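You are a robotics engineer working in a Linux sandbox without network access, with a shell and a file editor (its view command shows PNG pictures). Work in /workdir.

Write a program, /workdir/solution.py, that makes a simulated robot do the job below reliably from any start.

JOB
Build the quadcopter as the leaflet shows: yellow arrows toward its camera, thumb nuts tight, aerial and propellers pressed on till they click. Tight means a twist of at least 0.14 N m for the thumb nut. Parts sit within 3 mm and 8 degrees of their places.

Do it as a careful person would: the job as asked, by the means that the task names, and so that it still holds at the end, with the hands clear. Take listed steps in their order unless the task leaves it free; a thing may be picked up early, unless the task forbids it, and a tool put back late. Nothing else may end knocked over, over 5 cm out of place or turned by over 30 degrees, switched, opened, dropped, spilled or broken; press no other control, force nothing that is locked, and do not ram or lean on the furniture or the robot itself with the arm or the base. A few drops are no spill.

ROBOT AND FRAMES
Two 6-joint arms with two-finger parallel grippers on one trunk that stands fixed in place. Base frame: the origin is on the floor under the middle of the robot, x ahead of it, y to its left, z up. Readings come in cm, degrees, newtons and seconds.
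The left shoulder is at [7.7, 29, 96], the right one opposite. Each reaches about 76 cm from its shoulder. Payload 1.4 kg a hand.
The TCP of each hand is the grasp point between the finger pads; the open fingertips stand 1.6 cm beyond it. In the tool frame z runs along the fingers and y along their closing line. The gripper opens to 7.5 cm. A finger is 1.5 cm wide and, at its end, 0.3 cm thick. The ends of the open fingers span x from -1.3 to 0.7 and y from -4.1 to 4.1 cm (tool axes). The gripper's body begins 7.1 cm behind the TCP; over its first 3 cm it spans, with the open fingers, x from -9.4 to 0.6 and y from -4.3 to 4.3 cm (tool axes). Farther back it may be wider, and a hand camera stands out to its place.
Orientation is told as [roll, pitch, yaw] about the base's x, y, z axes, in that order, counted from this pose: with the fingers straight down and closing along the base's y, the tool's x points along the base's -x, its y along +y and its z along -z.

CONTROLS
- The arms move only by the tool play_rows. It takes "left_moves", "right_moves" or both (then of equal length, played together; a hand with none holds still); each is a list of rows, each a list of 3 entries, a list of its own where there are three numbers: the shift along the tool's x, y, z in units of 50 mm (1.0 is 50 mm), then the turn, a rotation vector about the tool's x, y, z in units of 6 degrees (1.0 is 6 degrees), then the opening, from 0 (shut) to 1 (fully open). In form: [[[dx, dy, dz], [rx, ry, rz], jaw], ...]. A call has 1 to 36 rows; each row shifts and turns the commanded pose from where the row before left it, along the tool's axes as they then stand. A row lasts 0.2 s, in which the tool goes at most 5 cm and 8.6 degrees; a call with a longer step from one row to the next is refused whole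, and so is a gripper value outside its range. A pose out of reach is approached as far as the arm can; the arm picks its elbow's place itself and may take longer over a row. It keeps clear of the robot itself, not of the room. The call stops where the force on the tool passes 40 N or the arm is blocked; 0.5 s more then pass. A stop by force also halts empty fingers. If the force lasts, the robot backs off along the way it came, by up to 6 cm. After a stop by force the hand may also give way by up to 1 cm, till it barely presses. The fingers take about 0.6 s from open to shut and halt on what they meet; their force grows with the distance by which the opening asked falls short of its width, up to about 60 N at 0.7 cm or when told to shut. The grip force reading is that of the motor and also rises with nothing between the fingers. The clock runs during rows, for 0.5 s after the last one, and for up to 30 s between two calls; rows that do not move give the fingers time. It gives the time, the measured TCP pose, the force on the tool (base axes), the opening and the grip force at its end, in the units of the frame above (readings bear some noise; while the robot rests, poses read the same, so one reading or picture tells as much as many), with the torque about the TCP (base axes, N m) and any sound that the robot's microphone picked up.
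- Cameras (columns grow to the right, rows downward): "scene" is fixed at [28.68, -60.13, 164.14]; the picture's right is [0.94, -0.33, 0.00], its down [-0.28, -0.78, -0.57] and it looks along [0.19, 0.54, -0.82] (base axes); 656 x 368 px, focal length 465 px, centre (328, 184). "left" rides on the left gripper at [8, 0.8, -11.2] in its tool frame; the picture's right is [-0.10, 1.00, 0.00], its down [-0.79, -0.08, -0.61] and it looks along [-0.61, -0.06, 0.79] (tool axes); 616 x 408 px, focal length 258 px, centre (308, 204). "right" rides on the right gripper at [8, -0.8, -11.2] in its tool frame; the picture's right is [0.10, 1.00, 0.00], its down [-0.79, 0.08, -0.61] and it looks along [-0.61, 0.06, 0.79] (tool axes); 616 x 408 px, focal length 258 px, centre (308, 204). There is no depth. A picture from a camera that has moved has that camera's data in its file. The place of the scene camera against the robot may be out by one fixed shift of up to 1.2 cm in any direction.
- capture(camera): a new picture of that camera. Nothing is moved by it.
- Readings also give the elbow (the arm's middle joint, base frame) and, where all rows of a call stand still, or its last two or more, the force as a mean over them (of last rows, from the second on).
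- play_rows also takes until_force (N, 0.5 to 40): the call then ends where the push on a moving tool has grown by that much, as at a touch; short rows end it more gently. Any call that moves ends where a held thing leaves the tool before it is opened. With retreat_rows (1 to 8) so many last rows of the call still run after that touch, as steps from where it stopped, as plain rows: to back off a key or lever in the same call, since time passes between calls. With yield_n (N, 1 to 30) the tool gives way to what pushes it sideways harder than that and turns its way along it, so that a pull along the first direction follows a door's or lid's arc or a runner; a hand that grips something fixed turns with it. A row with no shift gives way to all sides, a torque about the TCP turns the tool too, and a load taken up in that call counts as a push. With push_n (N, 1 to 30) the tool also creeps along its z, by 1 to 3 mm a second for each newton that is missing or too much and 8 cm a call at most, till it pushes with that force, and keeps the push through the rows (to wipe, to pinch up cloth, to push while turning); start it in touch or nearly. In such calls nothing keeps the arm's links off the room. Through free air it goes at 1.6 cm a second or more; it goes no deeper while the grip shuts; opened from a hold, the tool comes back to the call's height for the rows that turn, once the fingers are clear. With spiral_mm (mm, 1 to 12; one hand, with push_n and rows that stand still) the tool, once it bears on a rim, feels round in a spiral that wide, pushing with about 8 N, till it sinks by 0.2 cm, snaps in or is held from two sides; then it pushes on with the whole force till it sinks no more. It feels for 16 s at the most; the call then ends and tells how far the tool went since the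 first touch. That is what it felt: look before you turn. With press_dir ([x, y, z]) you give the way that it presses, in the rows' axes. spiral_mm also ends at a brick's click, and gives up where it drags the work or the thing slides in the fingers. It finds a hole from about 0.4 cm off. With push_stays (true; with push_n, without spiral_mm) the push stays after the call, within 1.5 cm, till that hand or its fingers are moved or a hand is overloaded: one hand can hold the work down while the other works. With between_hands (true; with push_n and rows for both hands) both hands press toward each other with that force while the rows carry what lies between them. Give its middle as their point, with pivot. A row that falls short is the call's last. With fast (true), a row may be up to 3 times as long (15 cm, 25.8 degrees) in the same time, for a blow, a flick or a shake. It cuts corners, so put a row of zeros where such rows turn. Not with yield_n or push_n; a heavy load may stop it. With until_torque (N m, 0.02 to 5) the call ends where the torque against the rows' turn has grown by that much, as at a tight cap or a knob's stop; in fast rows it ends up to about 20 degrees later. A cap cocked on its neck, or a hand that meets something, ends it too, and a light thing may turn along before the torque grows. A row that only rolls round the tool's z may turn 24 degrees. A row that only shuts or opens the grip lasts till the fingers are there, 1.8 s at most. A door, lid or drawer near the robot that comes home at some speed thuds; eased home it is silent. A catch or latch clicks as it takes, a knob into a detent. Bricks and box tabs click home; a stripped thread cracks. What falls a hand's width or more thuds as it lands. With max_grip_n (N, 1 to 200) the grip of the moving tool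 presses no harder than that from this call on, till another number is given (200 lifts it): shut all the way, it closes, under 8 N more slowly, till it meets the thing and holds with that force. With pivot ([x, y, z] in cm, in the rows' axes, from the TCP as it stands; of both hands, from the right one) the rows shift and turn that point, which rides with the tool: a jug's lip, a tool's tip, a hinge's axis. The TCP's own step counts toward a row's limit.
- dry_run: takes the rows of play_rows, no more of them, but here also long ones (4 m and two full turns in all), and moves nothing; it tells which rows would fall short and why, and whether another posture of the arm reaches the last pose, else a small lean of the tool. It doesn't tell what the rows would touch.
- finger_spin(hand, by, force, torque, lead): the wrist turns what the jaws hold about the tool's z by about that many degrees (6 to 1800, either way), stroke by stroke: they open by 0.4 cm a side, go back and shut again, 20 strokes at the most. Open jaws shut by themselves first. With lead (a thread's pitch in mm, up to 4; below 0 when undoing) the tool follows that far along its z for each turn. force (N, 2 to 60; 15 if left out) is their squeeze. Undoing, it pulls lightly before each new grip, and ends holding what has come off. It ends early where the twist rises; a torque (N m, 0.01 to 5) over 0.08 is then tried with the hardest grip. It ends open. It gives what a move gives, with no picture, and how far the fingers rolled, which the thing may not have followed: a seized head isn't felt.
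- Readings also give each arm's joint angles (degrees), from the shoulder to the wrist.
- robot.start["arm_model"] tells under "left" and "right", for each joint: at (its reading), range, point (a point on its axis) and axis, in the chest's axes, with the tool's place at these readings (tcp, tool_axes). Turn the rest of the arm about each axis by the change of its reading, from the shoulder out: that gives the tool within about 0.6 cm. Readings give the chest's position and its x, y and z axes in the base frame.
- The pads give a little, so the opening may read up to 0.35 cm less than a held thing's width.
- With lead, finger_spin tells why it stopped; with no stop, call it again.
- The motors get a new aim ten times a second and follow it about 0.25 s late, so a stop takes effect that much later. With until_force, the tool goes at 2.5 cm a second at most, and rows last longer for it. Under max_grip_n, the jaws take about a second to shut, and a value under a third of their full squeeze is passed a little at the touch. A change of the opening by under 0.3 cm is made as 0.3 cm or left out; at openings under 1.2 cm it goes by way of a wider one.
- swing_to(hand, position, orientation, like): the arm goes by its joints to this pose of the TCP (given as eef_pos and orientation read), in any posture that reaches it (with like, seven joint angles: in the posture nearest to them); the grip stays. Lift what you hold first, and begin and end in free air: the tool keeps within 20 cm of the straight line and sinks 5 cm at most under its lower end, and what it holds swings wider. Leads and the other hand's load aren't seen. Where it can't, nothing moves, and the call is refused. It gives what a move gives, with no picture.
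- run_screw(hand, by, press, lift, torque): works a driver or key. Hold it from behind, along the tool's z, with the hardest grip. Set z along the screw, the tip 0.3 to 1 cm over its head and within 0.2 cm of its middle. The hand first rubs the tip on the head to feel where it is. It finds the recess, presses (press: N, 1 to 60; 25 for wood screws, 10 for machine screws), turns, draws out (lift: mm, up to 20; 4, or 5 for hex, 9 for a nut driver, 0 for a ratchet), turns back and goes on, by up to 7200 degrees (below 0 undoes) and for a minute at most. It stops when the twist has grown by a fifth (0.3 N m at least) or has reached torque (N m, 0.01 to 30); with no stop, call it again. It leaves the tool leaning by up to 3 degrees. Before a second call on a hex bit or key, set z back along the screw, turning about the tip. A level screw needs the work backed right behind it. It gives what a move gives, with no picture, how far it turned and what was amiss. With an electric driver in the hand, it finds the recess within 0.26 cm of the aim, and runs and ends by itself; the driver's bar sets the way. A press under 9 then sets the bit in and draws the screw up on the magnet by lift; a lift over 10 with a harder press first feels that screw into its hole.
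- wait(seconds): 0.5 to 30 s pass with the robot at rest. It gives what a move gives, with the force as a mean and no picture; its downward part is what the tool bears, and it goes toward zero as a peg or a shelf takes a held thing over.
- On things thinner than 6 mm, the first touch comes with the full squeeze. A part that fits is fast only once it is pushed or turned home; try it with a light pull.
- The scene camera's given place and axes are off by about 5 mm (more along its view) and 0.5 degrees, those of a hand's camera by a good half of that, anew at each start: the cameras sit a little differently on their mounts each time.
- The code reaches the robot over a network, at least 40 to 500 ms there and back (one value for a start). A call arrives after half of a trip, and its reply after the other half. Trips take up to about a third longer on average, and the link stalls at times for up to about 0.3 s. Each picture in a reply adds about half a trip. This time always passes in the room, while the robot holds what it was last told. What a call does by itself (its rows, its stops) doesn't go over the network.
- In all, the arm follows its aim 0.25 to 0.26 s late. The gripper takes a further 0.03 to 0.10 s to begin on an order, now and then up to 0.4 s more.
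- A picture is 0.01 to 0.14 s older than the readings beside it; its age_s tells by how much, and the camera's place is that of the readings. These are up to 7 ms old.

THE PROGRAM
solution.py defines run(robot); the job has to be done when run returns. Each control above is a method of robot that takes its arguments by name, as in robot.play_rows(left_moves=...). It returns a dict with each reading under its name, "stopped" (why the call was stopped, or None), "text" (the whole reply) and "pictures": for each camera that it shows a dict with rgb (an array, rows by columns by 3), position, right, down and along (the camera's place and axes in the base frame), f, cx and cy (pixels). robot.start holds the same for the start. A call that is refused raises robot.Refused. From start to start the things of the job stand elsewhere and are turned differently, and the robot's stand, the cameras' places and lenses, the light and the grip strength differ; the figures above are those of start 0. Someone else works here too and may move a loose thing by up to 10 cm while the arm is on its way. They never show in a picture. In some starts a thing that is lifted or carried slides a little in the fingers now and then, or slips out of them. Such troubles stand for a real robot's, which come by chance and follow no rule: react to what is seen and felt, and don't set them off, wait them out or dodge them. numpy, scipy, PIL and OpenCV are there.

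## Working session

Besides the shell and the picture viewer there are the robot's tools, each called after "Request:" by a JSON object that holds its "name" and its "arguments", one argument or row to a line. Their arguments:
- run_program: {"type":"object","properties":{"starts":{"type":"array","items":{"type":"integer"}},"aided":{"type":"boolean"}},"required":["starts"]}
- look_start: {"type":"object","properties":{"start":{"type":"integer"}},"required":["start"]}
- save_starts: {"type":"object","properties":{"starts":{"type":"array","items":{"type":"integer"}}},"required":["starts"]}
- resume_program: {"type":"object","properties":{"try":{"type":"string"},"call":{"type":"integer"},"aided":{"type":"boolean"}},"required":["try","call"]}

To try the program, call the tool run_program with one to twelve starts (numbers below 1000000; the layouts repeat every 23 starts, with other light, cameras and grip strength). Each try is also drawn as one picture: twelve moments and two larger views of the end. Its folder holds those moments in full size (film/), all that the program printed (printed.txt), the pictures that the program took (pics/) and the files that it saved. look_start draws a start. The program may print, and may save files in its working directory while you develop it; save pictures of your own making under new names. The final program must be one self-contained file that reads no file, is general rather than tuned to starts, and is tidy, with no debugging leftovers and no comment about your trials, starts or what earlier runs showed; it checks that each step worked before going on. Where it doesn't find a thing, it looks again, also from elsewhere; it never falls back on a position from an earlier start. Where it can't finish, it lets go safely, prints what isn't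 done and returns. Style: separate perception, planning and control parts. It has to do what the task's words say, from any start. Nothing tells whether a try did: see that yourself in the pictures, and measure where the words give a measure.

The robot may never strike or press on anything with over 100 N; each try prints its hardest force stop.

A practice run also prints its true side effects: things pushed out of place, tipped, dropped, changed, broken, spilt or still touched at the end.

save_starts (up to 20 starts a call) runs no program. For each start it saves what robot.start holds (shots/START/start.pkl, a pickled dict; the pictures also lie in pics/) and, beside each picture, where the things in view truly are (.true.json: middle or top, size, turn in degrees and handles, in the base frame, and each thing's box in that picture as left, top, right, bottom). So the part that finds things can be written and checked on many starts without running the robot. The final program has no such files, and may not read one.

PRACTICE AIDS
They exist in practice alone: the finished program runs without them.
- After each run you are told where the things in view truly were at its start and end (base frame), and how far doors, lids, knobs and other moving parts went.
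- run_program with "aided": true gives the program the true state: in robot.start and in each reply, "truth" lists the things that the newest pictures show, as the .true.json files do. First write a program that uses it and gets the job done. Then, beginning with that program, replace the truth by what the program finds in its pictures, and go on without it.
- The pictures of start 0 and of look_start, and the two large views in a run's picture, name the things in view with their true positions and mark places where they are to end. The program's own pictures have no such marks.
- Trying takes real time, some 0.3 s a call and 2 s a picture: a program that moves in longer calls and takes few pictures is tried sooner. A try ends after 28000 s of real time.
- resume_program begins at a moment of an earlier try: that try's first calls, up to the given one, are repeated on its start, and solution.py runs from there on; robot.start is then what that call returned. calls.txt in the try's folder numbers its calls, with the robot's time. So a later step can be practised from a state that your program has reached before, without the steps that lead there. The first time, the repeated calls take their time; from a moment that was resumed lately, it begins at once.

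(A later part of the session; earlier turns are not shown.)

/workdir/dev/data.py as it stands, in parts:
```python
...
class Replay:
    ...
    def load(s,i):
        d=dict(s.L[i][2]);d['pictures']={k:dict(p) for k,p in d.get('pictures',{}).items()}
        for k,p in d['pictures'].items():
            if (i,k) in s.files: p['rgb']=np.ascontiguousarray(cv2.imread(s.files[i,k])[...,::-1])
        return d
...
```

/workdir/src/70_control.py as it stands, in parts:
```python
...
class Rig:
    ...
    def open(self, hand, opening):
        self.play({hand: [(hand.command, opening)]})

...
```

View /tmp/m.png

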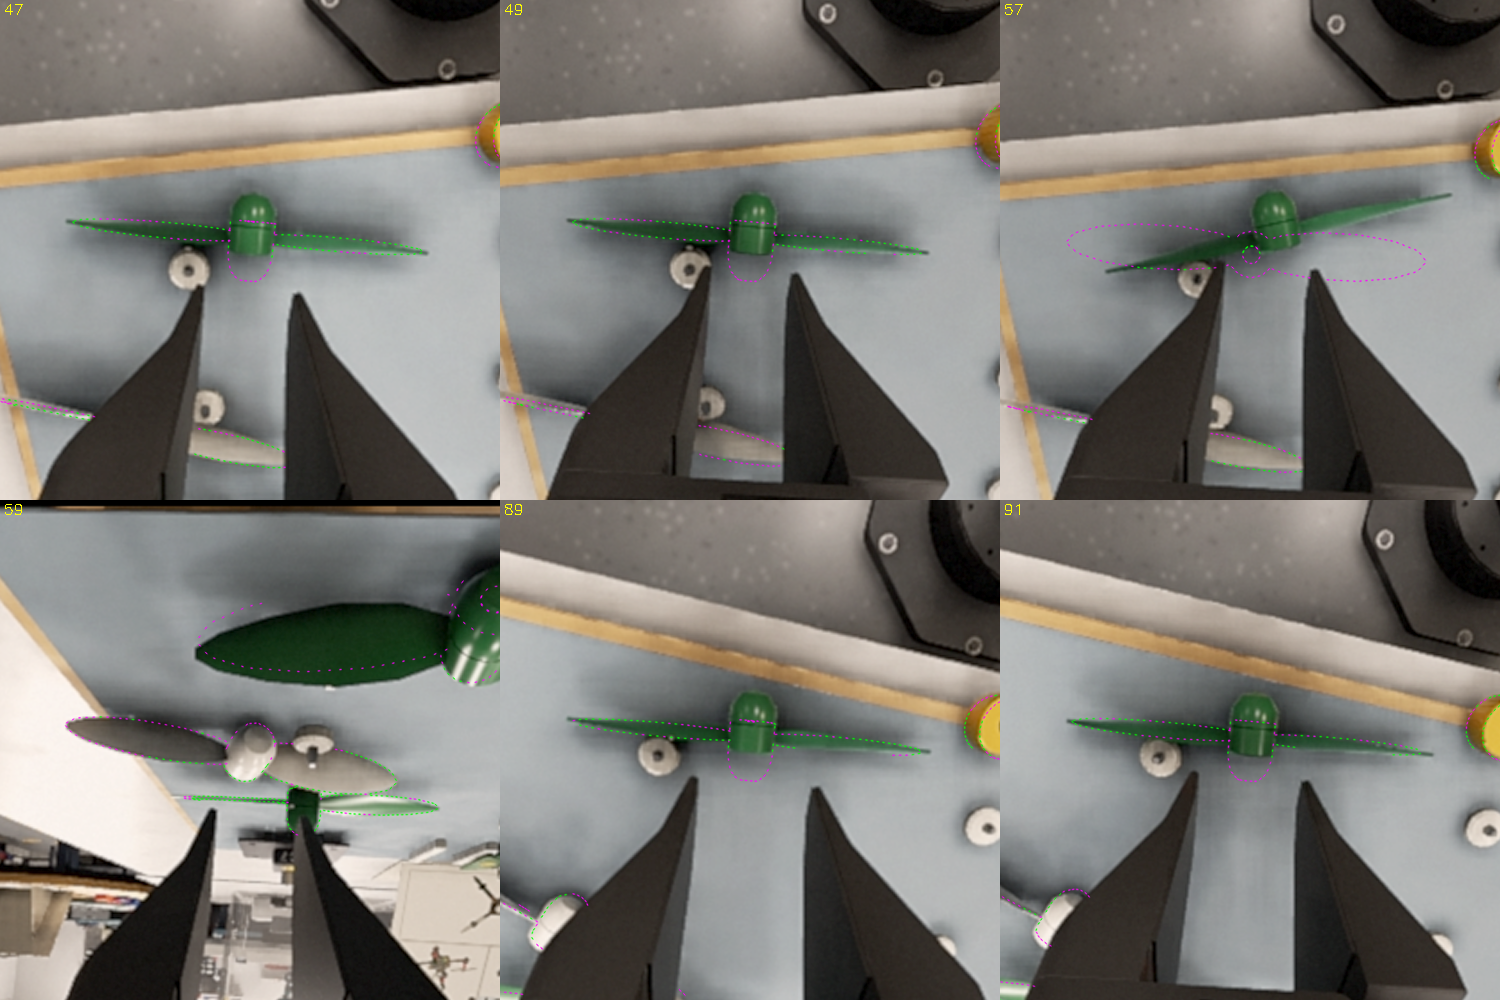

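```bash
cd /workdir; cat src/40_views.py src/45_fit.py
```

```text
# ============================================================================ perception: pictures

@functools.cache
def material_table():
    """How likely each material is, for every colour in steps of 1/36 of the mat's."""
    red, green, blue = (np.indices((64, 64, 64), np.float32).reshape(3, -1) + 0.5) / 36
    lightness = (red + green + blue) / 3
    tint = ((2 * red - green - blue) / 6 ** 0.5 + 1j * (green - blue) / 2 ** 0.5) / (lightness + 0.15)
    noise, table = 0.02 + 0.012 / (lightness + 0.1), []
    for hue, spread, saturations, lightnesses in COLOURS.values():
        turned = tint * np.exp(-1j * rad(hue))
        nearest = np.clip(turned.real, *saturations)
        misfit = (((turned.real - nearest) / (noise + 0.2 * saturations[0])) ** 2
                  + (turned.imag / (noise + rad(spread) * nearest)) ** 2
                  + ((lightness - np.clip(lightness, *lightnesses)) / 0.06) ** 2)
        table.append((1 + misfit / 4) ** -2)
    table = np.array(table + [0 * lightness], np.float32)
    return (table / (table.sum(0) + 0.05)).T.copy()


def shares(colours, materials):
    """How likely it is that colours, relative to the mat's, are of these materials."""
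    steps = np.minimum(colours * 36, 63).astype(np.int32)
    return material_table()[steps[..., 0] * 4096 + steps[..., 1] * 64 + steps[..., 2], materials]


class View:
    """A picture from a hand's camera, with the stances of both arms when it was taken."""

    def __init__(self, picture, side, stances):
        self.rgb, self.side, self.stances, self.stance = picture["rgb"], side, stances, stances[side]
        self.focal, self.centre = picture["f"], np.array([picture["cx"], picture["cy"]]) - 0.5
        self.size = np.array(self.rgb.shape[1::-1])
        self.mat_colour = np.array([160, 172, 188], np.float32)

    @property
    def eye(self):
        return self.stance.lens[:3, 3]

    def refresh(self):
        for stance in self.stances.values():
            stance.refresh()

    def project(self, points):
        """The pixels of points and their distances along the view."""
        local = (points - self.eye) @ self.stance.lens[:3, :3]
        return self.centre + self.focal * local[..., :2] / np.maximum(local[..., 2:], 0.5), local[..., 2]

    def rays(self, pixels):
        flat = (np.asarray(pixels, float) - self.centre) / self.focal
        return unit(np.concatenate([flat, np.ones_like(flat[..., :1])], -1) @ self.stance.lens[:3, :3].T)

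    def on_level(self, pixels, height):
        rays = self.rays(pixels)
        return self.eye + rays * ((height - self.eye[2]) / np.minimum(rays[..., 2], -1e-3))[..., None]

    def covers(self, pixels, border=2):
        return np.all((pixels > border) & (pixels < self.size - 1 - border), -1)

    def pixel_rates(self, points):
        """The change of the pixels of points with their motion (n x 2 x 3)."""
        axes = self.stance.lens[:3, :3]
        local = (points - self.eye) @ axes
        depth = np.maximum(local[:, 2], 0.5)
        rates = np.zeros((len(points), 2, 3))
        rates[:, 0, 0] = rates[:, 1, 1] = 1
        rates[:, :, 2] = -local[:, :2] / depth[:, None]
        return rates @ axes.T * (self.focal / depth)[:, None, None]

    def colours(self, pixels):
        """The colours at rows of pixels, relative to the mat's."""
        found = cv2.remap(self.rgb, pixels.astype(np.float32), None, cv2.INTER_LINEAR, borderMode=cv2.BORDER_REPLICATE)
        return found / self.mat_colour

    def clear_of_hand(self):
        """A mask of the pixels that the camera's own hand can't cover."""
        mask = np.full(self.rgb.shape[:2], 255, np.uint8)
        outline = np.array([[-73, -49], [77, -49], [207, 86], [172, 204], [-158, 204], [-193, 91]]) + self.centre
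        return cv2.fillPoly(mask, [outline.astype(np.int32)], 0)


class Unknowns:
    """What a least-squares fit may change: bodies with their beliefs, stances and calibrations.

    A belief is a pose, and the information on a step from it.
    """
    FIX_SPREAD = np.r_[[0.1] * 3, rad([0.2] * 3)]

    def __init__(self, beliefs, stances, chains):
        self.beliefs, self.stances, self.chains = beliefs, list(dict.fromkeys(stances)), chains
        self.slots, self.size, self.information = {}, 0, None
        for thing in [*beliefs, *self.stances, *chains]:
            width = len(Chain.USUAL) if isinstance(thing, Chain) else 6
            self.slots[thing], self.size = slice(self.size, self.size + width), self.size + width

    def rates(self, links):
        """The motion for each unknown, from pairs of a thing and the motion for each of its values."""
        rates = np.zeros((6, self.size))
        for thing, rate in links:
            if thing in self.slots:
                rates[:, self.slots[thing]] += rate
        return rates

    def priors(self):
        for body, (mean, information) in self.beliefs.items():
            yield body, information, offset(body.pose, mean)
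        for stance in self.stances:
            yield stance, np.diag(self.FIX_SPREAD ** -2), offset(stance.fix, np.eye(4))
        for chain in self.chains:
            yield chain, np.diag(Chain.SPREAD ** -2), Chain.USUAL - chain.calibration

    def solve(self, normal, right):
        """Adds what is believed to the normal equations, and makes the step that they ask for."""
        for thing, information, way in self.priors():
            normal[self.slots[thing], self.slots[thing]] += information
            right[self.slots[thing]] += information @ way
        self.information, step = normal, np.linalg.solve(normal, right)
        for body in self.beliefs:
            body.pose = body.pose @ nudge(step[self.slots[body]])
        for chain in self.chains:
            chain.calibration += step[self.slots[chain]]
        for stance in self.stances:
            stance.fix = stance.fix @ nudge(step[self.slots[stance]])
            stance.refresh()
        return step

    def spread(self, body):
        """The covariance of a step from the body's fitted pose."""
        return np.linalg.inv(self.information)[self.slots[body], self.slots[body]]


def match_features(views):
    """Follows small features from picture to picture: rows of (view, feature, column, row)."""
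    finder, found = cv2.SIFT_create(1200, contrastThreshold=0.02), []
    for view in views:
        keys, marks = finder.detectAndCompute(cv2.cvtColor(view.rgb, cv2.COLOR_RGB2GRAY), view.clear_of_hand())
        found.append((np.array([key.pt for key in keys]) - 0.25, np.sqrt(marks / marks.sum(1, keepdims=True))))
    leader = {}

    def root(key):
        while leader.setdefault(key, key) != key:
            key = leader[key]
        return key

    for i, j in itertools.combinations(range(len(views)), 2):
        likeness = found[i][1] @ found[j][1].T
        best = likeness.argmax(1)
        second, first = np.sqrt(np.maximum(2 - 2 * np.partition(likeness, -2, axis=1)[:, -2:], 0)).T
        a = np.flatnonzero((first < 0.75 * second) & (likeness.argmax(0)[best] == np.arange(len(best))))
        rays_a, rays_b = views[i].rays(found[i][0][a]), views[j].rays(found[j][0][best[a]])
        across = np.cross(unit(views[j].eye - views[i].eye), rays_a)
        a = a[np.abs(np.sum(across * rays_b, 1)) < 0.15]
        if len(a) < 12:
            continue
        flat = [(found[k][0][rows] - views[k].centre) / views[k].focal for k, rows in ((i, a), (j, best[a]))]
        essential, agree = cv2.findEssentialMat(*flat, np.eye(3), cv2.USAC_ACCURATE, 0.999, 1 / views[i].focal)
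        if essential is not None and agree.sum() >= 12:
            for k in a[agree.ravel() > 0]:
                leader[root((i, k))] = root((j, best[k]))
    tracks = {}
    for key in list(leader):
        tracks.setdefault(root(key), []).append(key)
    tracks = [t for t in tracks.values() if len({i for i, _ in t}) == len(t)]
    return np.array([(i, n, *found[i][0][k]) for n, track in enumerate(tracks) for i, k in track])


def calibrate_on_features(views, chains):
    """Finds the arms' calibration that lets the rays to each matched feature meet."""
    rows = match_features(views)
    which, track, pixels = rows[:, 0].astype(int), rows[:, 1].astype(int), rows[:, 2:]
    groups = [np.flatnonzero(which == i) for i in range(len(views))]
    per_track = functools.partial(np.add.reduceat, indices=np.flatnonzero(np.diff(track, prepend=-1)))
    rays, eyes = np.zeros((2, len(rows), 3))
    for view, group in zip(views, groups):
        rays[group], eyes[group] = view.rays(pixels[group]), view.eye
    across = 1.003 * np.eye(3) - rays[:, :, None] * rays[:, None]
    points = np.linalg.solve(per_track(across), per_track(across @ (eyes + 50 * rays)[..., None]))[..., 0]
    unknowns = Unknowns({}, [view.stance for view in views], list(chains.values()))
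    for tolerance in np.maximum(25 * 0.8 ** np.arange(22), 0.8):
        by_point, by_unknown = np.zeros((len(rows), 2, 3)), np.zeros((len(rows), 2, unknowns.size + 1))
        for view, group in zip(views, groups):
            at, stance = points[track[group]], view.stance
            seen, depths = view.project(at)
            misses = pixels[group] - seen
            weights = ((depths > 5) / np.hypot(tolerance, norm(misses, axis=1)))[:, None, None]
            by_point[group] = rates = view.pixel_rates(at) * weights
            motions = unknowns.rates([(stance, adjoint(stance.tool)), (stance.chain, stance.lens_rates())])
            by_unknown[group] = np.concatenate([np.concatenate([-rates, rates @ skew(at)], 2) @ motions, misses[..., None] * weights], 2)
        own, shared = (per_track(np.swapaxes(by_point, 1, 2) @ other) for other in (by_point, by_unknown))
        solved = np.linalg.solve(own * (1 + 1e-4 * np.eye(3)) + 1e-4 * np.eye(3), shared)
        flat, shared_flat, solved_flat = (a.reshape(-1, unknowns.size + 1) for a in (by_unknown, shared, solved))
        system = flat.T @ flat - shared_flat.T @ solved_flat
        points += solved[..., -1] - solved[..., :-1] @ unknowns.solve(system[:-1, :-1], system[:-1, -1])


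# ======================================================================= perception: fitting shapes

class Body:
    """A shape in the scene. Its pose is in the base frame, or in the tool's if a hand carries it."""

    def __init__(self, shape, at, carrier=None, kind=None):
        self.shape, self.pose, self.carrier, self.kind, self.failures = shape, at, carrier, kind, 0

    @property
    def middle(self):
        return apply(self.pose, self.shape.middle)

    def belief(self, shift_spread, turn_spread, mean=None):
        """That the body is about at this pose, or where it is: at its middle, or at the TCP if it is carried.

        The spreads are in cm and degrees, for all or for each of the axes in which the pose is given.
        """
        mean = self.pose if mean is None else mean
        rates = adjoint(mean if self.carrier else moved(mean, -apply(mean, self.shape.middle)))
        information = np.diag(np.r_[np.ones(3) * shift_spread, np.ones(3) * rad(turn_spread)] ** -2.0)
        return mean, rates.T @ information @ rates

    def seen_at(self, view):
        return view.stances[self.carrier].tool @ self.pose if self.carrier else self.pose


def hand_bodies(stance):
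    fingers = [Body(shape, shift(y=side * stance.width / 2), stance.side) for shape, side in zip(FINGERS, (1, -1))]
    return fingers + [Body(PALM, np.eye(4), stance.side)]


class Stage:
    """The bodies that one view may show, the hands among them, for casting its rays."""

    def __init__(self, view, bodies):
        self.view = view
        self.bodies = list(bodies) + [body for stance in view.stances.values() for body in hand_bodies(stance)]
        self.poses = np.array([body.seen_at(view) for body in self.bodies])
        towards = np.array([apply(at, body.shape.middle) for at, body in zip(self.poses, self.bodies)]) - view.eye
        self.distances, self.bearings = norm(towards, axis=1), unit(towards)
        self.radii = np.array([body.shape.radius for body in self.bodies])
        share = self.radii / self.distances
        self.cones = np.where(share < 1, np.sqrt(np.maximum(1 - share ** 2, 0)), -1)

    def cast(self, pixels, farthest=np.inf, without=None):
        """For the rays through pixels: the range, the body's number, the material and the normal met."""
        rays, count = self.view.rays(pixels), len(pixels)
        ranges, met = np.full(count, np.inf), np.full(count, -1)
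        materials, normals = np.zeros(count, int), np.tile(Z, (count, 1))
        within = (rays @ self.bearings.T >= self.cones) & (self.distances - self.radii < farthest)
        for k in np.flatnonzero(within.any(0)):
            if self.bodies[k] is without:
                continue
            rows, shape, at = np.flatnonzero(within[:, k]), self.bodies[k].shape, self.poses[k]
            found, faces = shape.cast(apply(inverse(at), self.view.eye), rays[rows] @ at[:3, :3])
            nearer = found < ranges[rows]
            rows, faces = rows[nearer], faces[nearer]
            ranges[rows], met[rows] = found[nearer], k
            materials[rows], normals[rows] = shape.materials[faces], shape.normals[faces] @ at[:3, :3].T
        return ranges, met, materials, normals


class Outline:
    """Points on the edges of a body that a view shows, and where across them the picture has an edge."""
    STEP = 0.5

    def __init__(self, stage, body, reach):
        view, shape = stage.view, body.shape
        number = stage.bodies.index(body)
        at = stage.poses[number]
        self.view, self.body = view, body
        self.offsets = np.arange(-reach, reach + 0.01, self.STEP)
        facing = (shape.normals @ apply(inverse(at), view.eye) > shape.levels)[shape.edge_faces]
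        rows = np.flatnonzero((facing[:, 0] != facing[:, 1]) | (facing[:, 0] & shape.edge_creases))
        pixels, depths = view.project(apply(at, shape.edge_points[rows]))
        rows = rows[view.covers(pixels, 3) & (depths > 3)]
        self.rows = rows[:0]
        if len(rows) < 4:
            return
        points = apply(at, shape.edge_points[rows])
        along = (view.pixel_rates(points) @ (shape.edge_tangents[rows] @ at[:3, :3].T)[..., None])[..., 0]
        covered = np.cumsum(np.minimum(norm(along, axis=1) * shape.edge_lengths[rows], 2.5))
        spacing = max(2.5, covered[-1] / 400)
        picked = np.flatnonzero(np.diff(np.floor(covered / spacing), prepend=0) > 0)
        rows, points, across = rows[picked], points[picked], unit(along[picked, ::-1] * [1, -1])
        pixels, distances = view.project(points)[0], norm(points - view.eye, axis=1)
        flanks = stage.cast(np.vstack([pixels - 0.9 * across, pixels + 0.9 * across]))
        ranges, met, materials, normals = [np.stack(np.split(values, 2)) for values in flanks]
        own = (met == number) & (np.abs(ranges - distances) < 0.15 + 0.02 * distances)
        hidden = (met != number) & (ranges < distances - 0.3)
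        plain = (materials[0] == materials[1]) & (np.sum(normals[0] * normals[1], 1) > 0.8)
        shown = own.any(0) & ~hidden.any(0) & ~plain
        self.rows, self.pixels, self.across = rows[shown], pixels[shown], across[shown]
        self.materials = materials[:, shown]
        if len(self.rows):
            self._measure()

    def _measure(self):
        """Finds the colour steps across the edges, and rates them by the materials on their two sides."""
        reach = self.offsets[-1] + 1.5
        line = np.arange(-reach, reach + 0.01, self.STEP)
        colours = self.view.colours(self.pixels[:, None] + line[:, None] * self.across[:, None])
        size = norm(colours[:, 5:-1] - colours[:, 1:-5], axis=2)
        before, here, after = size[:, :-2], size[:, 1:-1], size[:, 2:]
        bend = np.minimum(before - 2 * here + after, -1e-6)
        self.places = self.offsets[1:-1] + self.STEP * np.clip((before - after) / (2 * bend), -1, 1)
        first, second = [shares(colours, materials[:, None]) for materials in self.materials]
        self.clear = self.materials[0] != self.materials[1]
        contrast = np.clip((first - second)[:, 1:-7] - (first - second)[:, 7:-1], 0.04, 1)
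        alike = np.where(self.materials[0, :, None] == MIXED, 0.4, 0.6 * first[:, 1:-7] * first[:, 7:-1])
        self.ratings = ((here >= before) & (here > after)) * here ** 2 / (here ** 2 + 0.2 ** 2)
        self.ratings *= np.where(self.clear[:, None], contrast, alike)

    def misses(self, tolerance):
        """The body's edge points, how far the picture's edges lie from them, and the trust in each."""
        points = apply(self.body.seen_at(self.view), self.body.shape.edge_points[self.rows])
        drift = np.sum((self.view.project(points)[0] - self.pixels) * self.across, 1)
        gaps = self.places - drift[:, None]
        shares = self.ratings * np.exp(-0.5 * (gaps / tolerance) ** 2)
        total = shares.sum(1)
        return points, np.sum(shares * gaps, 1) / (total + 1e-9), total / (total + 0.15)

    def equations(self, tolerance):
        """Normal equations for a small motion of the body against the lens, in the base frame."""
        points, gaps, trust = self.misses(tolerance)
        pull = np.sum(self.view.pixel_rates(points) * self.across[..., None], 1)
        rates = np.hstack([pull, np.cross(points, pull)])
        weighted = rates.T * trust * np.where(self.clear, 1, 0.3) / max(tolerance, 0.8) ** 2
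        return weighted @ rates, weighted @ gaps


class Fit:
    """Moves the unknowns till the edges of the free bodies and the marks lie on those of the pictures."""

    def __init__(self, views, bodies, unknowns, marks=()):
        self.views, self.bodies, self.unknowns = views, bodies, unknowns
        self.marks = list(dict.fromkeys([*unknowns.beliefs, *marks]))
        self.outlines = []

    def run(self, *reaches):
        """Each reach is how many pixels from the expected edges one round searches."""
        for reach in reaches:
            stages = [Stage(view, self.bodies) for view in self.views]
            outlines = [Outline(stage, body, reach) for stage in stages for body in self.marks]
            self.outlines = [outline for outline in outlines if len(outline.rows) >= 4]
            for tolerance in np.geomspace(reach / 2, max(reach / 8, 0.7), 5):
                self._step(tolerance)
        return self

    def _rates(self, outline):
        """The motion of an outline's body against the lens, for each unknown."""
        view, body = outline.view, outline.body
        links = [(view.stance, -adjoint(view.stance.tool)), (body, adjoint(body.seen_at(view)))]
        if body.carrier:
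            links.append((view.stances[body.carrier], adjoint(view.stances[body.carrier].tool)))
        if self.unknowns.chains:
            links.append((view.stance.chain, -view.stance.lens_rates()))
            if body.carrier:
                links.append((view.stances[body.carrier].chain, view.stances[body.carrier].tool_rates()))
        return self.unknowns.rates(links)

    def _step(self, tolerance):
        normal, right = np.zeros((self.unknowns.size,) * 2), np.zeros(self.unknowns.size)
        for outline in self.outlines:
            (square, pull), rates = outline.equations(tolerance), self._rates(outline)
            used = np.flatnonzero(rates.any(0))
            normal[np.ix_(used, used)] += rates[:, used].T @ square @ rates[:, used]
            right += rates.T @ pull
        self.unknowns.solve(normal, right)
```

```bash
cd /workdir; sed -n 118,278p src/50_find.py; grep -n "MATERIALS" src/10_geometry.py src/20_parts.py | head -4; sed -n 1,75p src/30_kinematics.py | sed -n 24,75p
```

```text
        seeds = seeds[beyond_mat(mat, seeds) < (1 if mark == WHITE else 5)]
        upright = kind.is_round and abs(rest[2, 2]) > 0.99
        bearings = np.linspace(0, 2 * np.pi, 1 if upright else round(12 + 4 * kind.shape.radius), endpoint=False)
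        strides = np.array([size[1] * size[2], size[2], 1])
        for lift in lifts if len(seeds) else []:
            places = seeds[self.at(seeds + (anchor[2] + lift) * Z, mark) > 0.2]
            starts = np.round((places - self.low * [1, 1, 0]) / self.CELL).astype(int) @ strides
            for at in shift(z=lift) @ turn(Z, bearings) @ shift(*-anchor[:2]) if len(places) else []:
                steps = np.round((apply(at, points) - self.low * Z) / self.CELL).astype(int)
                steps[:, 2] = np.clip(steps[:, 2], 0, size[2] - 1)
                scores = self.shares.take(starts[:, None] + (steps @ strides + materials * size.prod()), mode="clip") @ weights
                for _ in range(12 if upright else 6):
                    if scores.max() > 0.2:
                        yield scores.max(), moved(at @ rest, places[scores.argmax()])
                        scores[norm(places - places[scores.argmax()], axis=1) < 2] = 0

    def rate(self, template, poses):
        """How much more of each of a part's materials the views show on it than round it, at these poses."""
        middles, points = apply(poses, template.kind.shape.middle), apply(poses, template.points).astype(np.float32)
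        shown, counted = np.zeros((2, len(poses), 2, len(template.weights)), np.float32)
        for view, layers, *_ in self.sources:
            (pixels, depths), distances = view.project(middles), norm(middles - view.eye, axis=1)
            rows = np.flatnonzero(view.covers(pixels, -10) & (depths > 3) & (distances < 48))
            towards = ((view.eye - middles[rows])[:, None] @ poses[rows, :3, :3])[:, 0]
            roles = template.roles[np.argmax(towards @ template.DIRECTIONS.T, 1)]
            pixels = view.project(points[rows])[0] + 0.5
            weights = roles * (view.covers(pixels, 0) * (25 / distances[rows, None]) ** 2 / 255)[:, None].astype(np.float32)
            cells = (pixels.astype(np.int32) @ np.array([1, view.size[0]], np.int32)) * len(MATERIALS)
            shown[rows] += (weights * layers.take(cells + template.materials, mode="clip")[:, None]) @ template.groups
            counted[rows] += (weights * layers.take(cells + MIXED, mode="clip")[:, None]) @ template.groups
        on, off = np.moveaxis(shown / (counted + 4), 1, 0)
        sunk = np.maximum(TABLE_TOP - apply(poses, template.kind.shape.corners[::3])[..., 2].min(1), 0)
        return (on - off) @ template.weights - 0.2 * sunk


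class Template:
    """Points on and round the faces of each of a part's materials.

    The roles tell, for each direction of view, which of them show that material and which don't.
    """
    DIRECTIONS = unit(np.random.default_rng(0).normal(size=(240, 3)))

    def __init__(self, kind):
        shape, random = kind.shape, np.random.default_rng(0)
        self.kind, self.skin = kind, shape.materials[shape.skin_faces]
        self.skin[np.bincount(self.skin)[self.skin] < 10] = MIXED
        own, areas = np.unique(self.skin[self.skin != MIXED], return_counts=True)
        self.weights = areas ** 0.3 / np.sum(areas ** 0.3)
        self.materials = np.repeat(own, (40 + 160 * self.weights).astype(int))
        self.points = np.array([random.choice(shape.skin_points[self.skin == material]) for material in self.materials])
        self.points[::2] += 0.7 * unit(random.normal(size=self.points[::2].shape))
        self.groups = (self.materials[:, None] == own).astype(np.float32)
        rays = np.repeat(-self.DIRECTIONS, len(self.points), 0)
        faces = shape.cast(np.tile(self.points, (len(self.DIRECTIONS), 1)) - 30 * rays, rays)[1]
        met = np.where(faces < 0, MAT, shape.materials[faces]).reshape(len(self.DIRECTIONS), -1)
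        self.roles = np.stack([met == self.materials, (met != self.materials) & (met != MIXED)], 1)

    def upper_side(self, rest):
        """Points in the faces that show as the part lies so, with their materials and weights, and the
        middle and the material of the most telling ones."""
        shape = self.kind.shape
        normals = shape.normals[shape.skin_faces]
        rows = np.flatnonzero((normals @ rest[2, :3] > -0.3) & (self.skin != MIXED))
        groups = {material: rows[self.skin[rows] == material] for material in np.unique(self.skin[rows])}
        rows = np.concatenate([group[::1 + len(group) // 40] for group in groups.values()])
        points, materials = apply(rest, shape.skin_points[rows] - 0.1 * normals[rows]), self.skin[rows]
        weights = np.bincount(materials)[materials] ** -1.0
        mark = YELLOW if YELLOW in groups else self.kind.colour
        telling = points[materials == mark]
        return points, materials, weights / weights.sum(), telling[norm(telling - telling.mean(0), axis=1).argmin()], mark


template_of = functools.cache(Template)


def shown_skin(stage, body, count=150):
    """Pixels and materials of points on a body's faces that a view shows, and their share of those facing it."""
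    view, shape, at = stage.view, body.shape, body.seen_at(stage.view)
    towards = unit(apply(inverse(at), view.eye) - shape.skin_points)
    rows = np.flatnonzero(np.sum(towards * shape.normals[shape.skin_faces], 1) > 0.2)
    rows = rows[::1 + len(rows) // count]
    points = apply(at, shape.skin_points[rows])
    pixels, depths = view.project(points)
    shown = view.covers(pixels) & (depths > 3)
    if shown.any():
        shown[shown] = stage.cast(pixels[shown])[0] > norm(points[shown] - view.eye, axis=1) - 0.2
    return pixels[shown], shape.materials[shape.skin_faces[rows[shown]]], shown.mean()


def views_of(body, views, bodies, count, least=0.0):
    """The views that show the body best; the merit of one is the share that it shows, over the distance."""
    merits = []
    for view in views:
        middle = apply(body.seen_at(view), body.shape.middle)
        pixel, depth = view.project(middle)
        near = depth > 3 and view.covers(pixel, -view.focal * body.shape.radius / depth)
        merits.append(shown_skin(Stage(view, bodies), body, 30)[2] / norm(middle - view.eye) if near else 0)
    return [views[k] for k in np.argsort(merits)[::-1][:count] if merits[k] > max(0.25 * max(merits), least)]


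def agreement(body, views, bodies):
    """How well the colours and the edges in the views bear the body out, from 0 to 1."""
    colours, materials, edges = [], [], []
    for view in views:
        stage = Stage(view, bodies)
        pixels, own, _ = shown_skin(stage, body)
        outline = Outline(stage, body, 2)
        if len(pixels) and len(outline.rows):
            colours.append(shares(view.colours(pixels[None])[0], own))
            materials.append(own)
            edges.append(outline.misses(0.8)[2][outline.clear])
    if not colours:
        return 0.0
    colours, materials, edges = map(np.concatenate, (colours, materials, edges))
    known = materials != MIXED
    if not known.any() or not len(edges):
        return 0.0
    return float(np.average(colours[known], weights=np.bincount(materials)[materials[known]] ** -0.4) * edges.mean())


def clash(a, b):
    """Whether two bodies claim the same space. A part may rest on a holder, or be put over its pin."""
    if norm(a.middle - b.middle) > a.shape.radius + b.shape.radius:
        return False
    depths = [one.shape.depth(apply(inverse(one.pose) @ other.pose, other.shape.cloud)) for one, other in ((b, a), (a, b))]
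    return max(np.mean(d > -0.1) for d in (depths if b.kind else depths[:1])) > 0.2


def find(kind, wanted, evidence, views, bodies, lifts=(-0.5, 0, 0.4, 0.8), tilts=(np.eye(4),)):
    """Up to so many parts of a kind that the views show besides the known bodies."""
    tried, found = [], []
    for at in evidence.suggest(kind, 16 + 4 * wanted, bodies[0], lifts, tilts):
        body = Body(kind.shape, at, kind=kind)
        sure = [other for score, other in found if score > 0.28]
        if len(sure) == wanted:
            break
        if any(clash(body, other) for other in sure):
            continue
        best = views_of(body, views, bodies + [body], 6)
        Fit(best, bodies + [body], Unknowns({body: body.belief(0.5, 10)}, [], [])).run(round(5 + kind.shape.radius), 8, 5, 3)
        if apply(body.pose, kind.shape.corners)[:, 2].min() > TABLE_TOP - 0.4:
            tried.append((agreement(body, best, bodies + [body]), body))
        found = []
        for score, body in sorted(tried, key=lambda item: -item[0]):
            if score > 0.15 and not any(clash(body, other) for other in bodies[1:] + [other for _, other in found]):
                found.append((score, body))
    return [body for _, body in found[:wanted]]


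def find_mat(views):
    """The mat, as the oblong of its size that holds the most of the colour at the middle of the table."""
    middle = grid(np.arange(42, 70.0), np.arange(-30, 31.0), [MAT_TOP]).reshape(-1, 3)
    evidence = Evidence([view for view in views if take_mat_colour(view, middle)], (26, -66, MAT_TOP), (88, 66, MAT_TOP))
    field, found = evidence.shares[MAT, :, :, 0] + 2 * evidence.shares[WOOD, :, :, 0], []
    for bearing in rad(np.arange(-20, 21, 1.0)):
        corners = apply(turn(Z, bearing), MAT_SHAPE.corners)[:, 1::-1] / Evidence.CELL + 120
        oblong = cv2.fillConvexPoly(np.zeros((241, 241), np.float32), cv2.convexHull(np.round(corners).astype(np.int32)), 1)
        held = cv2.filter2D(field - 0.3, -1, oblong / oblong.sum(), borderType=cv2.BORDER_CONSTANT)
        found.append((held.max(), bearing, evidence.cells.reshape(-1, 3)[held.argmax()]))
    _, bearing, centre = max(found, key=lambda item: item[0])
    return Body(MAT_SHAPE, moved(turn(Z, bearing), centre))
src/10_geometry.py:161:            materials += [MATERIALS.index(solid.top if solid.top and plane[2] > 0.95 else solid.material)
src/20_parts.py:11:MATERIALS = [*COLOURS, "mixed"]
src/20_parts.py:12:MAT, WHITE, DARK, YELLOW, WOOD, MIXED = map(MATERIALS.index, ("mat", "white", "dark", "yellow", "wood", "mixed"))
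src/20_parts.py:151:        self.name, self.shape, self.colour, self.count = name, Shape(solids), MATERIALS.index(colour), count

class Chain:
    """One arm's joints, and the calibration that leads from its readings to where it truly is.

    The calibration holds six joint offsets, the give of four joints under the hand's weight, and the
    steps from the stated to the true place of the camera on the hand and of the arm in the room.
    """
    STRETCHED = rad([0, 90, 0, 0, 90, 0])
    STIFFNESS = np.array([8000, 8000, 8000, 1000, 1000, 1000])  # N cm for each radian
    USUAL = np.r_[np.zeros(6), rad([0.008, 0.0, 0.035, 0.04]), np.zeros(12)]
    SPREAD = np.r_[rad([1, 1.5, 1.5, 2.5, 2, 2]), rad([0.01, 0.01, 0.03, 0.04]),
                   [0.25] * 3, rad([0.3] * 3), [0.8] * 3, rad([1.0] * 3)]

    def __init__(self, start, side):
        model = start["arm_model"][side]
        chest = pose(np.array(start["chest axes"]).T, start["chest position"])
        self.side, self.sign = side, 1 if side == "left" else -1
        self.rest = rad(model["at"])[MOVING_JOINTS]
        self.limits = rad(model["range"])[MOVING_JOINTS]
        self.points = apply(chest, np.array(model["point"])[MOVING_JOINTS])
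        self.axes = unit(np.array(model["axis"])[MOVING_JOINTS] @ chest[:3, :3].T)
        self.tool = chest @ pose(Rotation.from_matrix(np.array(model["tool_axes"]).T).as_matrix(), model["tcp"])
        self.mount = inverse(read_pose(start, side)) @ lens_pose(start["pictures"][side])
        self.calibration = self.USUAL.copy()
        tool, points, _ = self.forward(self.STRETCHED)
        self.foot = np.r_[points[0, :2], points[1, 2]]
        upper, fore = points[2] - points[1], points[3] - points[2]
        wrist = np.array([points[4, 0], points[5, 1], points[5, 2]])
        self.lengths = points[1, 0] - points[0, 0], norm(upper), norm(fore), wrist[0] - points[3, 0]
        self.crook = math.atan2(fore[2], fore[0])
        self.wrist = apply(inverse(tool), wrist)

    def forward(self, joints):
        """The tool's pose, and a point on and the direction of each joint's axis."""
        t, points, axes = np.eye(4), [], []
        for i in range(6):
            t = t @ turn(self.axes[i], joints[..., i] - self.rest[i], self.points[i])
            points.append(apply(t, self.points[i]))
            axes.append(t[..., :3, :3] @ self.axes[i])
        return t @ self.tool, np.stack(points, -2), np.stack(axes, -2)

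    def solve(self, tool):
        """The joint angles that forward takes to these poses, and how much longer the arm could stretch there."""
        step, upper, fore, hand = self.lengths
        x, y, z = np.moveaxis(apply(tool, self.wrist) - self.foot, -1, 0)
        out = np.hypot(x, y)
        across = (x[..., None] * tool[..., 1, :3] - y[..., None] * tool[..., 0, :3]) / out[..., None]
        pitch = np.arctan2(-tool[..., 2, 2], (x * tool[..., 0, 2] + y * tool[..., 1, 2]) / out)
        out, up = out - step - hand * np.cos(pitch), z + hand * np.sin(pitch)
        span = np.hypot(out, up)
        bend = np.arccos(np.clip((span ** 2 - upper ** 2 - fore ** 2) / (2 * upper * fore), -1, 1))
        shoulder = np.arctan2(out, up) - np.arctan2(fore * np.sin(bend), upper + fore * np.cos(bend))
```

```bash
cd /workdir; sed -n 1,12p src/20_parts.py; sed -n 85,118p src/50_find.py; sed -n 84,121p src/30_kinematics.py; cat dev/data.py; grep -h "satellite\|power" runs/008_start5/*.txt runs/008_start9/*.txt | head -2 | cut -c1-100; ls runs/017_start5; python3 - <<'EOF'
import pickle
for n in (5,9):
    L=pickle.load(open(f'/workdir/runs/008_start{n}/log.pkl','rb'))
    print([(t['name'],t['centre']) for t in L[0][2].get('truth',[]) if 'aerial' in t['name'] or 'power' in t['name']])
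EOF
```

```text
# =========================================================================================== parts

# Each material's colour relative to the mat's: hue and its spread, range of saturation, range of lightness.
COLOURS = {"mat": (0, 0, (0, 0), (0.55, 1.25)), "white": (27, 10, (0.09, 0.16), (0.55, 1.8)),
           "dark": (5, 20, (0.04, 0.11), (0, 0.7)), "red": (0, 5, (0.6, 2), (0.08, 0.85)),
           "orange": (20, 5, (0.7, 1.6), (0.2, 1.25)), "yellow": (52, 9, (0.4, 1.2), (0.2, 1.5)),
           "green": (143, 12, (0.25, 0.9), (0.08, 0.8)), "blue": (223, 8, (0.4, 1.2), (0.12, 1.1)),
           "wood": (33, 4, (0.28, 0.48), (0.6, 1.4))}
MATERIALS = [*COLOURS, "mixed"]
MAT, WHITE, DARK, YELLOW, WOOD, MIXED = map(MATERIALS.index, ("mat", "white", "dark", "yellow", "wood", "mixed"))
        rests = [laid(kind.shape, tilt @ rest) for rest in kind.rests for tilt in tilts]
        proposals = sorted((item for rest in rests for item in self._proposals(template, rest, mat, lifts)), key=lambda item: -item[0])
        poses = np.array([at for _, at in proposals[:6000]])
        if not len(poses):
            return []
        poses = first = self._distinct(kind, poses, self.rate(template, poses), count, 0.7, 20)
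        random, middle = np.random.default_rng(0), shift(*kind.shape.middle)
        for size in np.geomspace(0.4, 0.08, 12):
            steps = random.normal(size=(24, 6)) * size * np.r_[[1] * 3, [1 / max(kind.shape.radius, 4)] * 3]
            steps[0] = 0
            trials = poses[:, None] @ middle @ pose(Rotation.from_rotvec(steps[:, 3:]).as_matrix(), steps[:, :3]) @ inverse(middle)
            scores = self.rate(template, trials.reshape(-1, 4, 4)).reshape(len(poses), -1)
            scores -= 2 / kind.shape.radius * angle_between(trials[..., 2, :3], first[:, None, 2, :3]) ** 2
            poses = trials[np.arange(len(poses)), scores.argmax(1)]
        return self._distinct(kind, poses, scores.max(1), count, 0.4, 10)

    @staticmethod
    def _distinct(kind, poses, scores, count, distance, degrees):
        """The best poses, of which none are alike and only a few stand for the same place."""
        kept = []
        for at in poses[np.argsort(-scores)]:
            crowd = [other for other in kept if abs(at[2, 2] - other[2, 2]) < 0.5 and kind.alike(at, other, 0.7 * kind.shape.radius, 181)]
            if len(crowd) < 1 + kind.shape.radius and not any(kind.alike(at, other, distance, degrees) for other in crowd):
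                kept.append(at)
            if len(kept) == count:
                break
        return np.array(kept)

    def _proposals(self, template, rest, mat, lifts):
        """For each bearing of a part that lies so, the places where the cells have its materials."""
        kind, size = template.kind, np.array(self.shares.shape[1:])
        points, materials, weights, anchor, mark = template.upper_side(rest)
        seeds = self.cells[:, :, 0][self.shares[mark].max(-1) > 0.25] * [1, 1, 0]
        seeds = seeds[beyond_mat(mat, seeds) < (1 if mark == WHITE else 5)]
        tool, points, axes = self.forward(joints)
        lever = apply(tool, [-3, 0, -9])[..., None, :] - points
        return np.sum(axes * np.cross(lever, -Z), -1)[..., 1:5]

    def slack(self, joints):
        """True joint angles less the read ones."""
        error = np.zeros(np.shape(joints)) + self.calibration[:6]
        error[..., 1:5] += self.calibration[6:10] * self._loads(joints)
        return error

    def joints_for(self, tool):
        """The joint readings at which the tool truly has these poses."""
        true = self.solve(inverse(self.placement()) @ tool)[0]
        return true - self.slack(true)

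    def room(self, tool):
        """How far the tool can move at these poses before the arm meets a limit (below 0: out of reach)."""
        true, spare = self.solve(inverse(self.placement()) @ tool)
        joints = true - self.calibration[:6]
        to_limit = np.minimum(joints - self.limits[:, 0], self.limits[:, 1] - joints).min(-1) - rad(1)
        to_straight = joints[..., 2] - self.crook - rad(12)
        return np.minimum(np.minimum(spare - 0.25, 10 * to_straight), 20 * to_limit)

    def within_limits(self, joints, margin, least_bend):
        joints = np.clip(joints, self.limits[:, 0] + margin, self.limits[:, 1] - margin)
        joints[..., 2] = np.maximum(joints[..., 2], self.crook + least_bend)
        return joints

    def reachable(self, tools):
        """These poses, with those out of reach replaced by what the joints' limits allow."""
        nearest = self.true_tool(self.within_limits(self.joints_for(tools), rad(1), rad(12)))
        return np.where(self.room(tools)[:, None, None] < 0, nearest, tools)

    def command_for(self, tool):
        """The poses that the arm reads when its tool truly has these."""
        joints = self.joints_for(tool)
        return self.forward(joints)[0] @ inverse(self.true_tool(joints)) @ tool

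def mkstance(chain,d,pic=None):
    k=chain.side
    return Stance(chain,lens_pose(pic)@inverse(chain.mount) if pic is not None else read_pose(d,k),read_joints(d,k),d[k+'_width'])
def mkview(ch,side,pic,d,other=None):
    st={k:mkstance(ch[k],d if k==side or other is None else other,pic if k==side else None) for k in SIDES if k==side or other is not None or k+'_eef_pos' in d}
    v=View(pic,side,st);set_mat(v);return v
def set_mat(v):
    g=np.stack(np.meshgrid(np.arange(38,70,1.),np.arange(-35,38,1.),[75.]),-1).reshape(-1,3)
    uv,z=v.project(g);ok=v.covers(uv)&(z>1);uv=uv[ok].astype(int);uv=uv[v.clear_of_hand()[uv[:,1],uv[:,0]]>0]
    if len(uv)>50: v.mat_colour=np.median(v.rgb[uv[:,1],uv[:,0]],0).astype(np.float32)
def load_views(s,extra=True):
    st,out=pickle.load(open(f'/workdir/runs/005_start{s}/cal.pkl','rb'))
    ch={k:Chain(st,k) for k in SIDES};cal=pickle.load(open(f'/workdir/runs/005_start{s}/calib.pkl','rb'))
    for k in SIDES: ch[k].calibration=np.r_[cal[k],np.zeros(6)]
    V=[mkview(ch,o['side'],o['pic'],o['d']) for o in out]
    if s==0 and extra:
        last=None
        for d in pickle.load(open('/workdir/runs/004_start0/log.pkl','rb'))[2:]:
            if 'clock' in d: last=d
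            else:
                for k,p in d['pictures'].items(): V.append(mkview(ch,k,p,last))
        for o in pickle.load(open('/workdir/runs/006_start0/x.pkl','rb'))[1]: V.append(mkview(ch,o['side'],o['pic'],o['d']))
    return st,ch,V
def section(view,o,a,b,ra,rb,k=50,gamma=0.7):
    """warp picture on the plane o+s*a+t*b"""
    s=np.arange(ra[0],ra[1],1/k);t=np.arange(rb[1],rb[0],-1/k)
    P=np.asarray(o)+s[None,:,None]*a+t[:,None,None]*b;uv,_=view.project(P)
    im=cv2.remap(view.rgb[...,::-1].copy(),uv[...,0].astype(np.float32),uv[...,1].astype(np.float32),cv2.INTER_CUBIC)
    im=(255*(im/255.)**gamma).astype(np.uint8)
    for x in range(math.ceil(ra[0]),math.ceil(ra[1])):
        for y in range(math.ceil(rb[0]),math.ceil(rb[1])):
            cv2.drawMarker(im,(int((x-ra[0])*k),int((rb[1]-y)*k)),(255,0,255) if x and y else (0,255,0),cv2.MARKER_CROSS,5)
    return im
def best_views(V,p,d,n=1,w=1.0):
    sc=[]
    for i,v in enumerate(V):
        uv,z=v.project(np.asarray(p,float));r=v.eye-p
        ok=v.covers(uv,35) and z>0 and (uv[1]<125 or abs(uv[0]-308)>200 or (abs(uv[0]-308)>130 and uv[1]<170))
        sc.append(-1e9 if not ok else -np.log(z)-w*2*angle_between(r,d))
    return [V[i] for i in np.argsort(sc)[::-1][:n]]
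def overlay(view,bodies,show,size=460,gamma=0.75,pad=1.05,draw=True,box=None):
    """zoomed crop round show[0] with the outlines of show"""
    stage=Stage(view,bodies);show=[b for b in show] or stage.fingers
    uv,_=view.project(apply(show[0].seen_at(view),show[0].shape.corners))
    c=(uv.min(0)+uv.max(0))/2;h=min(np.ptp(uv,axis=0).max()/2*pad+3,300)
    if box is not None: c,h=np.array(box[:2],float),box[2]
    k=size/2/h;M=np.array([[k,0,size/2-k*c[0]],[0,k,size/2-k*c[1]]])
    im=cv2.warpAffine(view.rgb[...,::-1].copy(),M,(size,size),flags=cv2.INTER_CUBIC);im=(255*(im/255.)**gamma).astype(np.uint8)
    for b in show if draw else []:
        o=Outline(stage,b,2)
        if not len(o.rows): continue
        _,g,t=o.misses(0.8)
        for p,n,tt in zip(o.pixels@M[:,:2].T+M[:,2],o.across,t):
            d=np.array([-n[1],n[0]])*min(k*.5,3);cv2.line(im,tuple(((p-d)*16).astype(int)),tuple(((p+d)*16).astype(int)),(0,255,0) if tt>.4 else (255,0,255),1,cv2.LINE_AA,4)
    return im
class Replay:
    """returns the logged replies in order"""
    class Refused(Exception): pass
    def __init__(s,folder):
        s.folder=folder;s.L=pickle.load(open(f'{folder}/log.pkl','rb'));s.i=0;s.files={}
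        for k in SIDES:
            fs=sorted(glob.glob(f'{folder}/pics/*_{k}.png'),key=lambda f:int(os.path.basename(f).split('_')[0]))
            calls=[i for i,(n,kw,d) in enumerate(s.L) if k in d.get('pictures',{})]
            s.files.update({(i,k):f for i,f in zip(calls[::-1],fs[::-1])})
        s.start=s.load(0)
    def load(s,i):
        d=dict(s.L[i][2]);d['pictures']={k:dict(p) for k,p in d.get('pictures',{}).items()}
        for k,p in d['pictures'].items():
            if (i,k) in s.files: p['rgb']=np.ascontiguousarray(cv2.imread(s.files[i,k])[...,::-1])
        return d
    def __getattr__(s,name):
        if name.startswith('_'): raise AttributeError(name)
        def call(**kw):
            s.i+=1
            assert s.L[s.i][0]==name,(s.i,name,s.L[s.i][0])
            return s.load(s.i)
        return call
def survey_views(folder):
    r=Replay(folder);rig=Rig(r);V=[]
    for k in range(12):
        d=r.play_rows()
        for h in rig.hands: h.take(d)
        V+=rig.look(*rig.hands)
    return r,{h.side:h.chain for h in rig.hands},V
TRUTH_NAME={'motor arm':('orange motor arm','blue motor arm'),'satellite aerial':('aerial',),'propeller':('green propeller','white propeller')}
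def truth_of(r):
    T={}
    for n,k,d in r.L:
        for t in d.get('truth',[]): T[(t['name'],*np.round(np.array(t['centre'])/1.5))]=t
    return list(T.values())
def report(scene,r):
    T=truth_of(r);out=[];G=shift(54.5+5*(scene.mat.pose[0,3]>57.5),5*round((scene.mat.pose[1,3]-2)/5)+2,75)@inverse(scene.mat.pose)
    for k in LOOSE_KINDS:
        B=[b for b in scene.loose if b.kind is k];line=f'{k.name[:4]}'
        c=[t for t in T if k.name in TRUTH_NAME.get(t['name'],(t['name'],))]
        D=[min([norm(np.array(t['centre'])-apply(G,b.middle)) for t in c],default=9) for b in B]
        if B: line+=' %d/%d'%(100*min(scene.scores[b][0] for b in B),100*(scene.scores[B[0]][1]+[0])[0])
        line+=''.join(' E%.1f'%d for d in D if d>.3 and (d<2 or 'prop' not in k.name))
        out.append(line+(' MISSING' if len(B)<k.count else ''))
    return [' | '.join(out)]
def draw_bodies(view,bodies,show,scale=1):
    im=cv2.resize(view.rgb[...,::-1].copy(),None,fx=scale,fy=scale,interpolation=cv2.INTER_CUBIC);st=Stage(view,bodies)
    for b in show:
        o=Outline(st,b,2)
        if not len(o.rows): continue
        for p,t in zip(o.pixels,o.misses(.8)[2]): cv2.circle(im,tuple((((p+.5)*scale-.5)*16).astype(int)),10,(0,255,0) if t>.4 else (255,0,255),-1,cv2.LINE_AA,4)
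    return im
KINDS={k.name:k for k in LOOSE_KINDS+[BASE]}
def load_scene(s):
    ch,V,sc=pickle.load(open(f'/tmp/sv{s}.pkl','rb'))
    sc.carried=[];sc.mat_colours={}
    if hasattr(sc,'base') and not getattr(sc,'built',None): sc.built=[sc.base]
    sc.mat.shape=MAT_SHAPE
    for b,(sh,_) in zip(sc.holders,HOLDERS): b.shape=sh
    for b in sc.bodies:
        b.failures=0
        if b.kind: b.kind=KINDS[b.kind.name];b.shape=b.kind.shape
    return ch,V,sc
calls.txt
film
film.png
log.pkl
pics
points.pkl
printed.txt
snaps.pkl
solution.py
trace.txt
[('power board', [68.6, -7.1, 75.8]), ('satellite aerial', [71.5, 39.3, 76.2])]
[('power board', [75.4, -32.4, 75.6]), ('satellite aerial', [63.1, 33.8, 76.2])]
```

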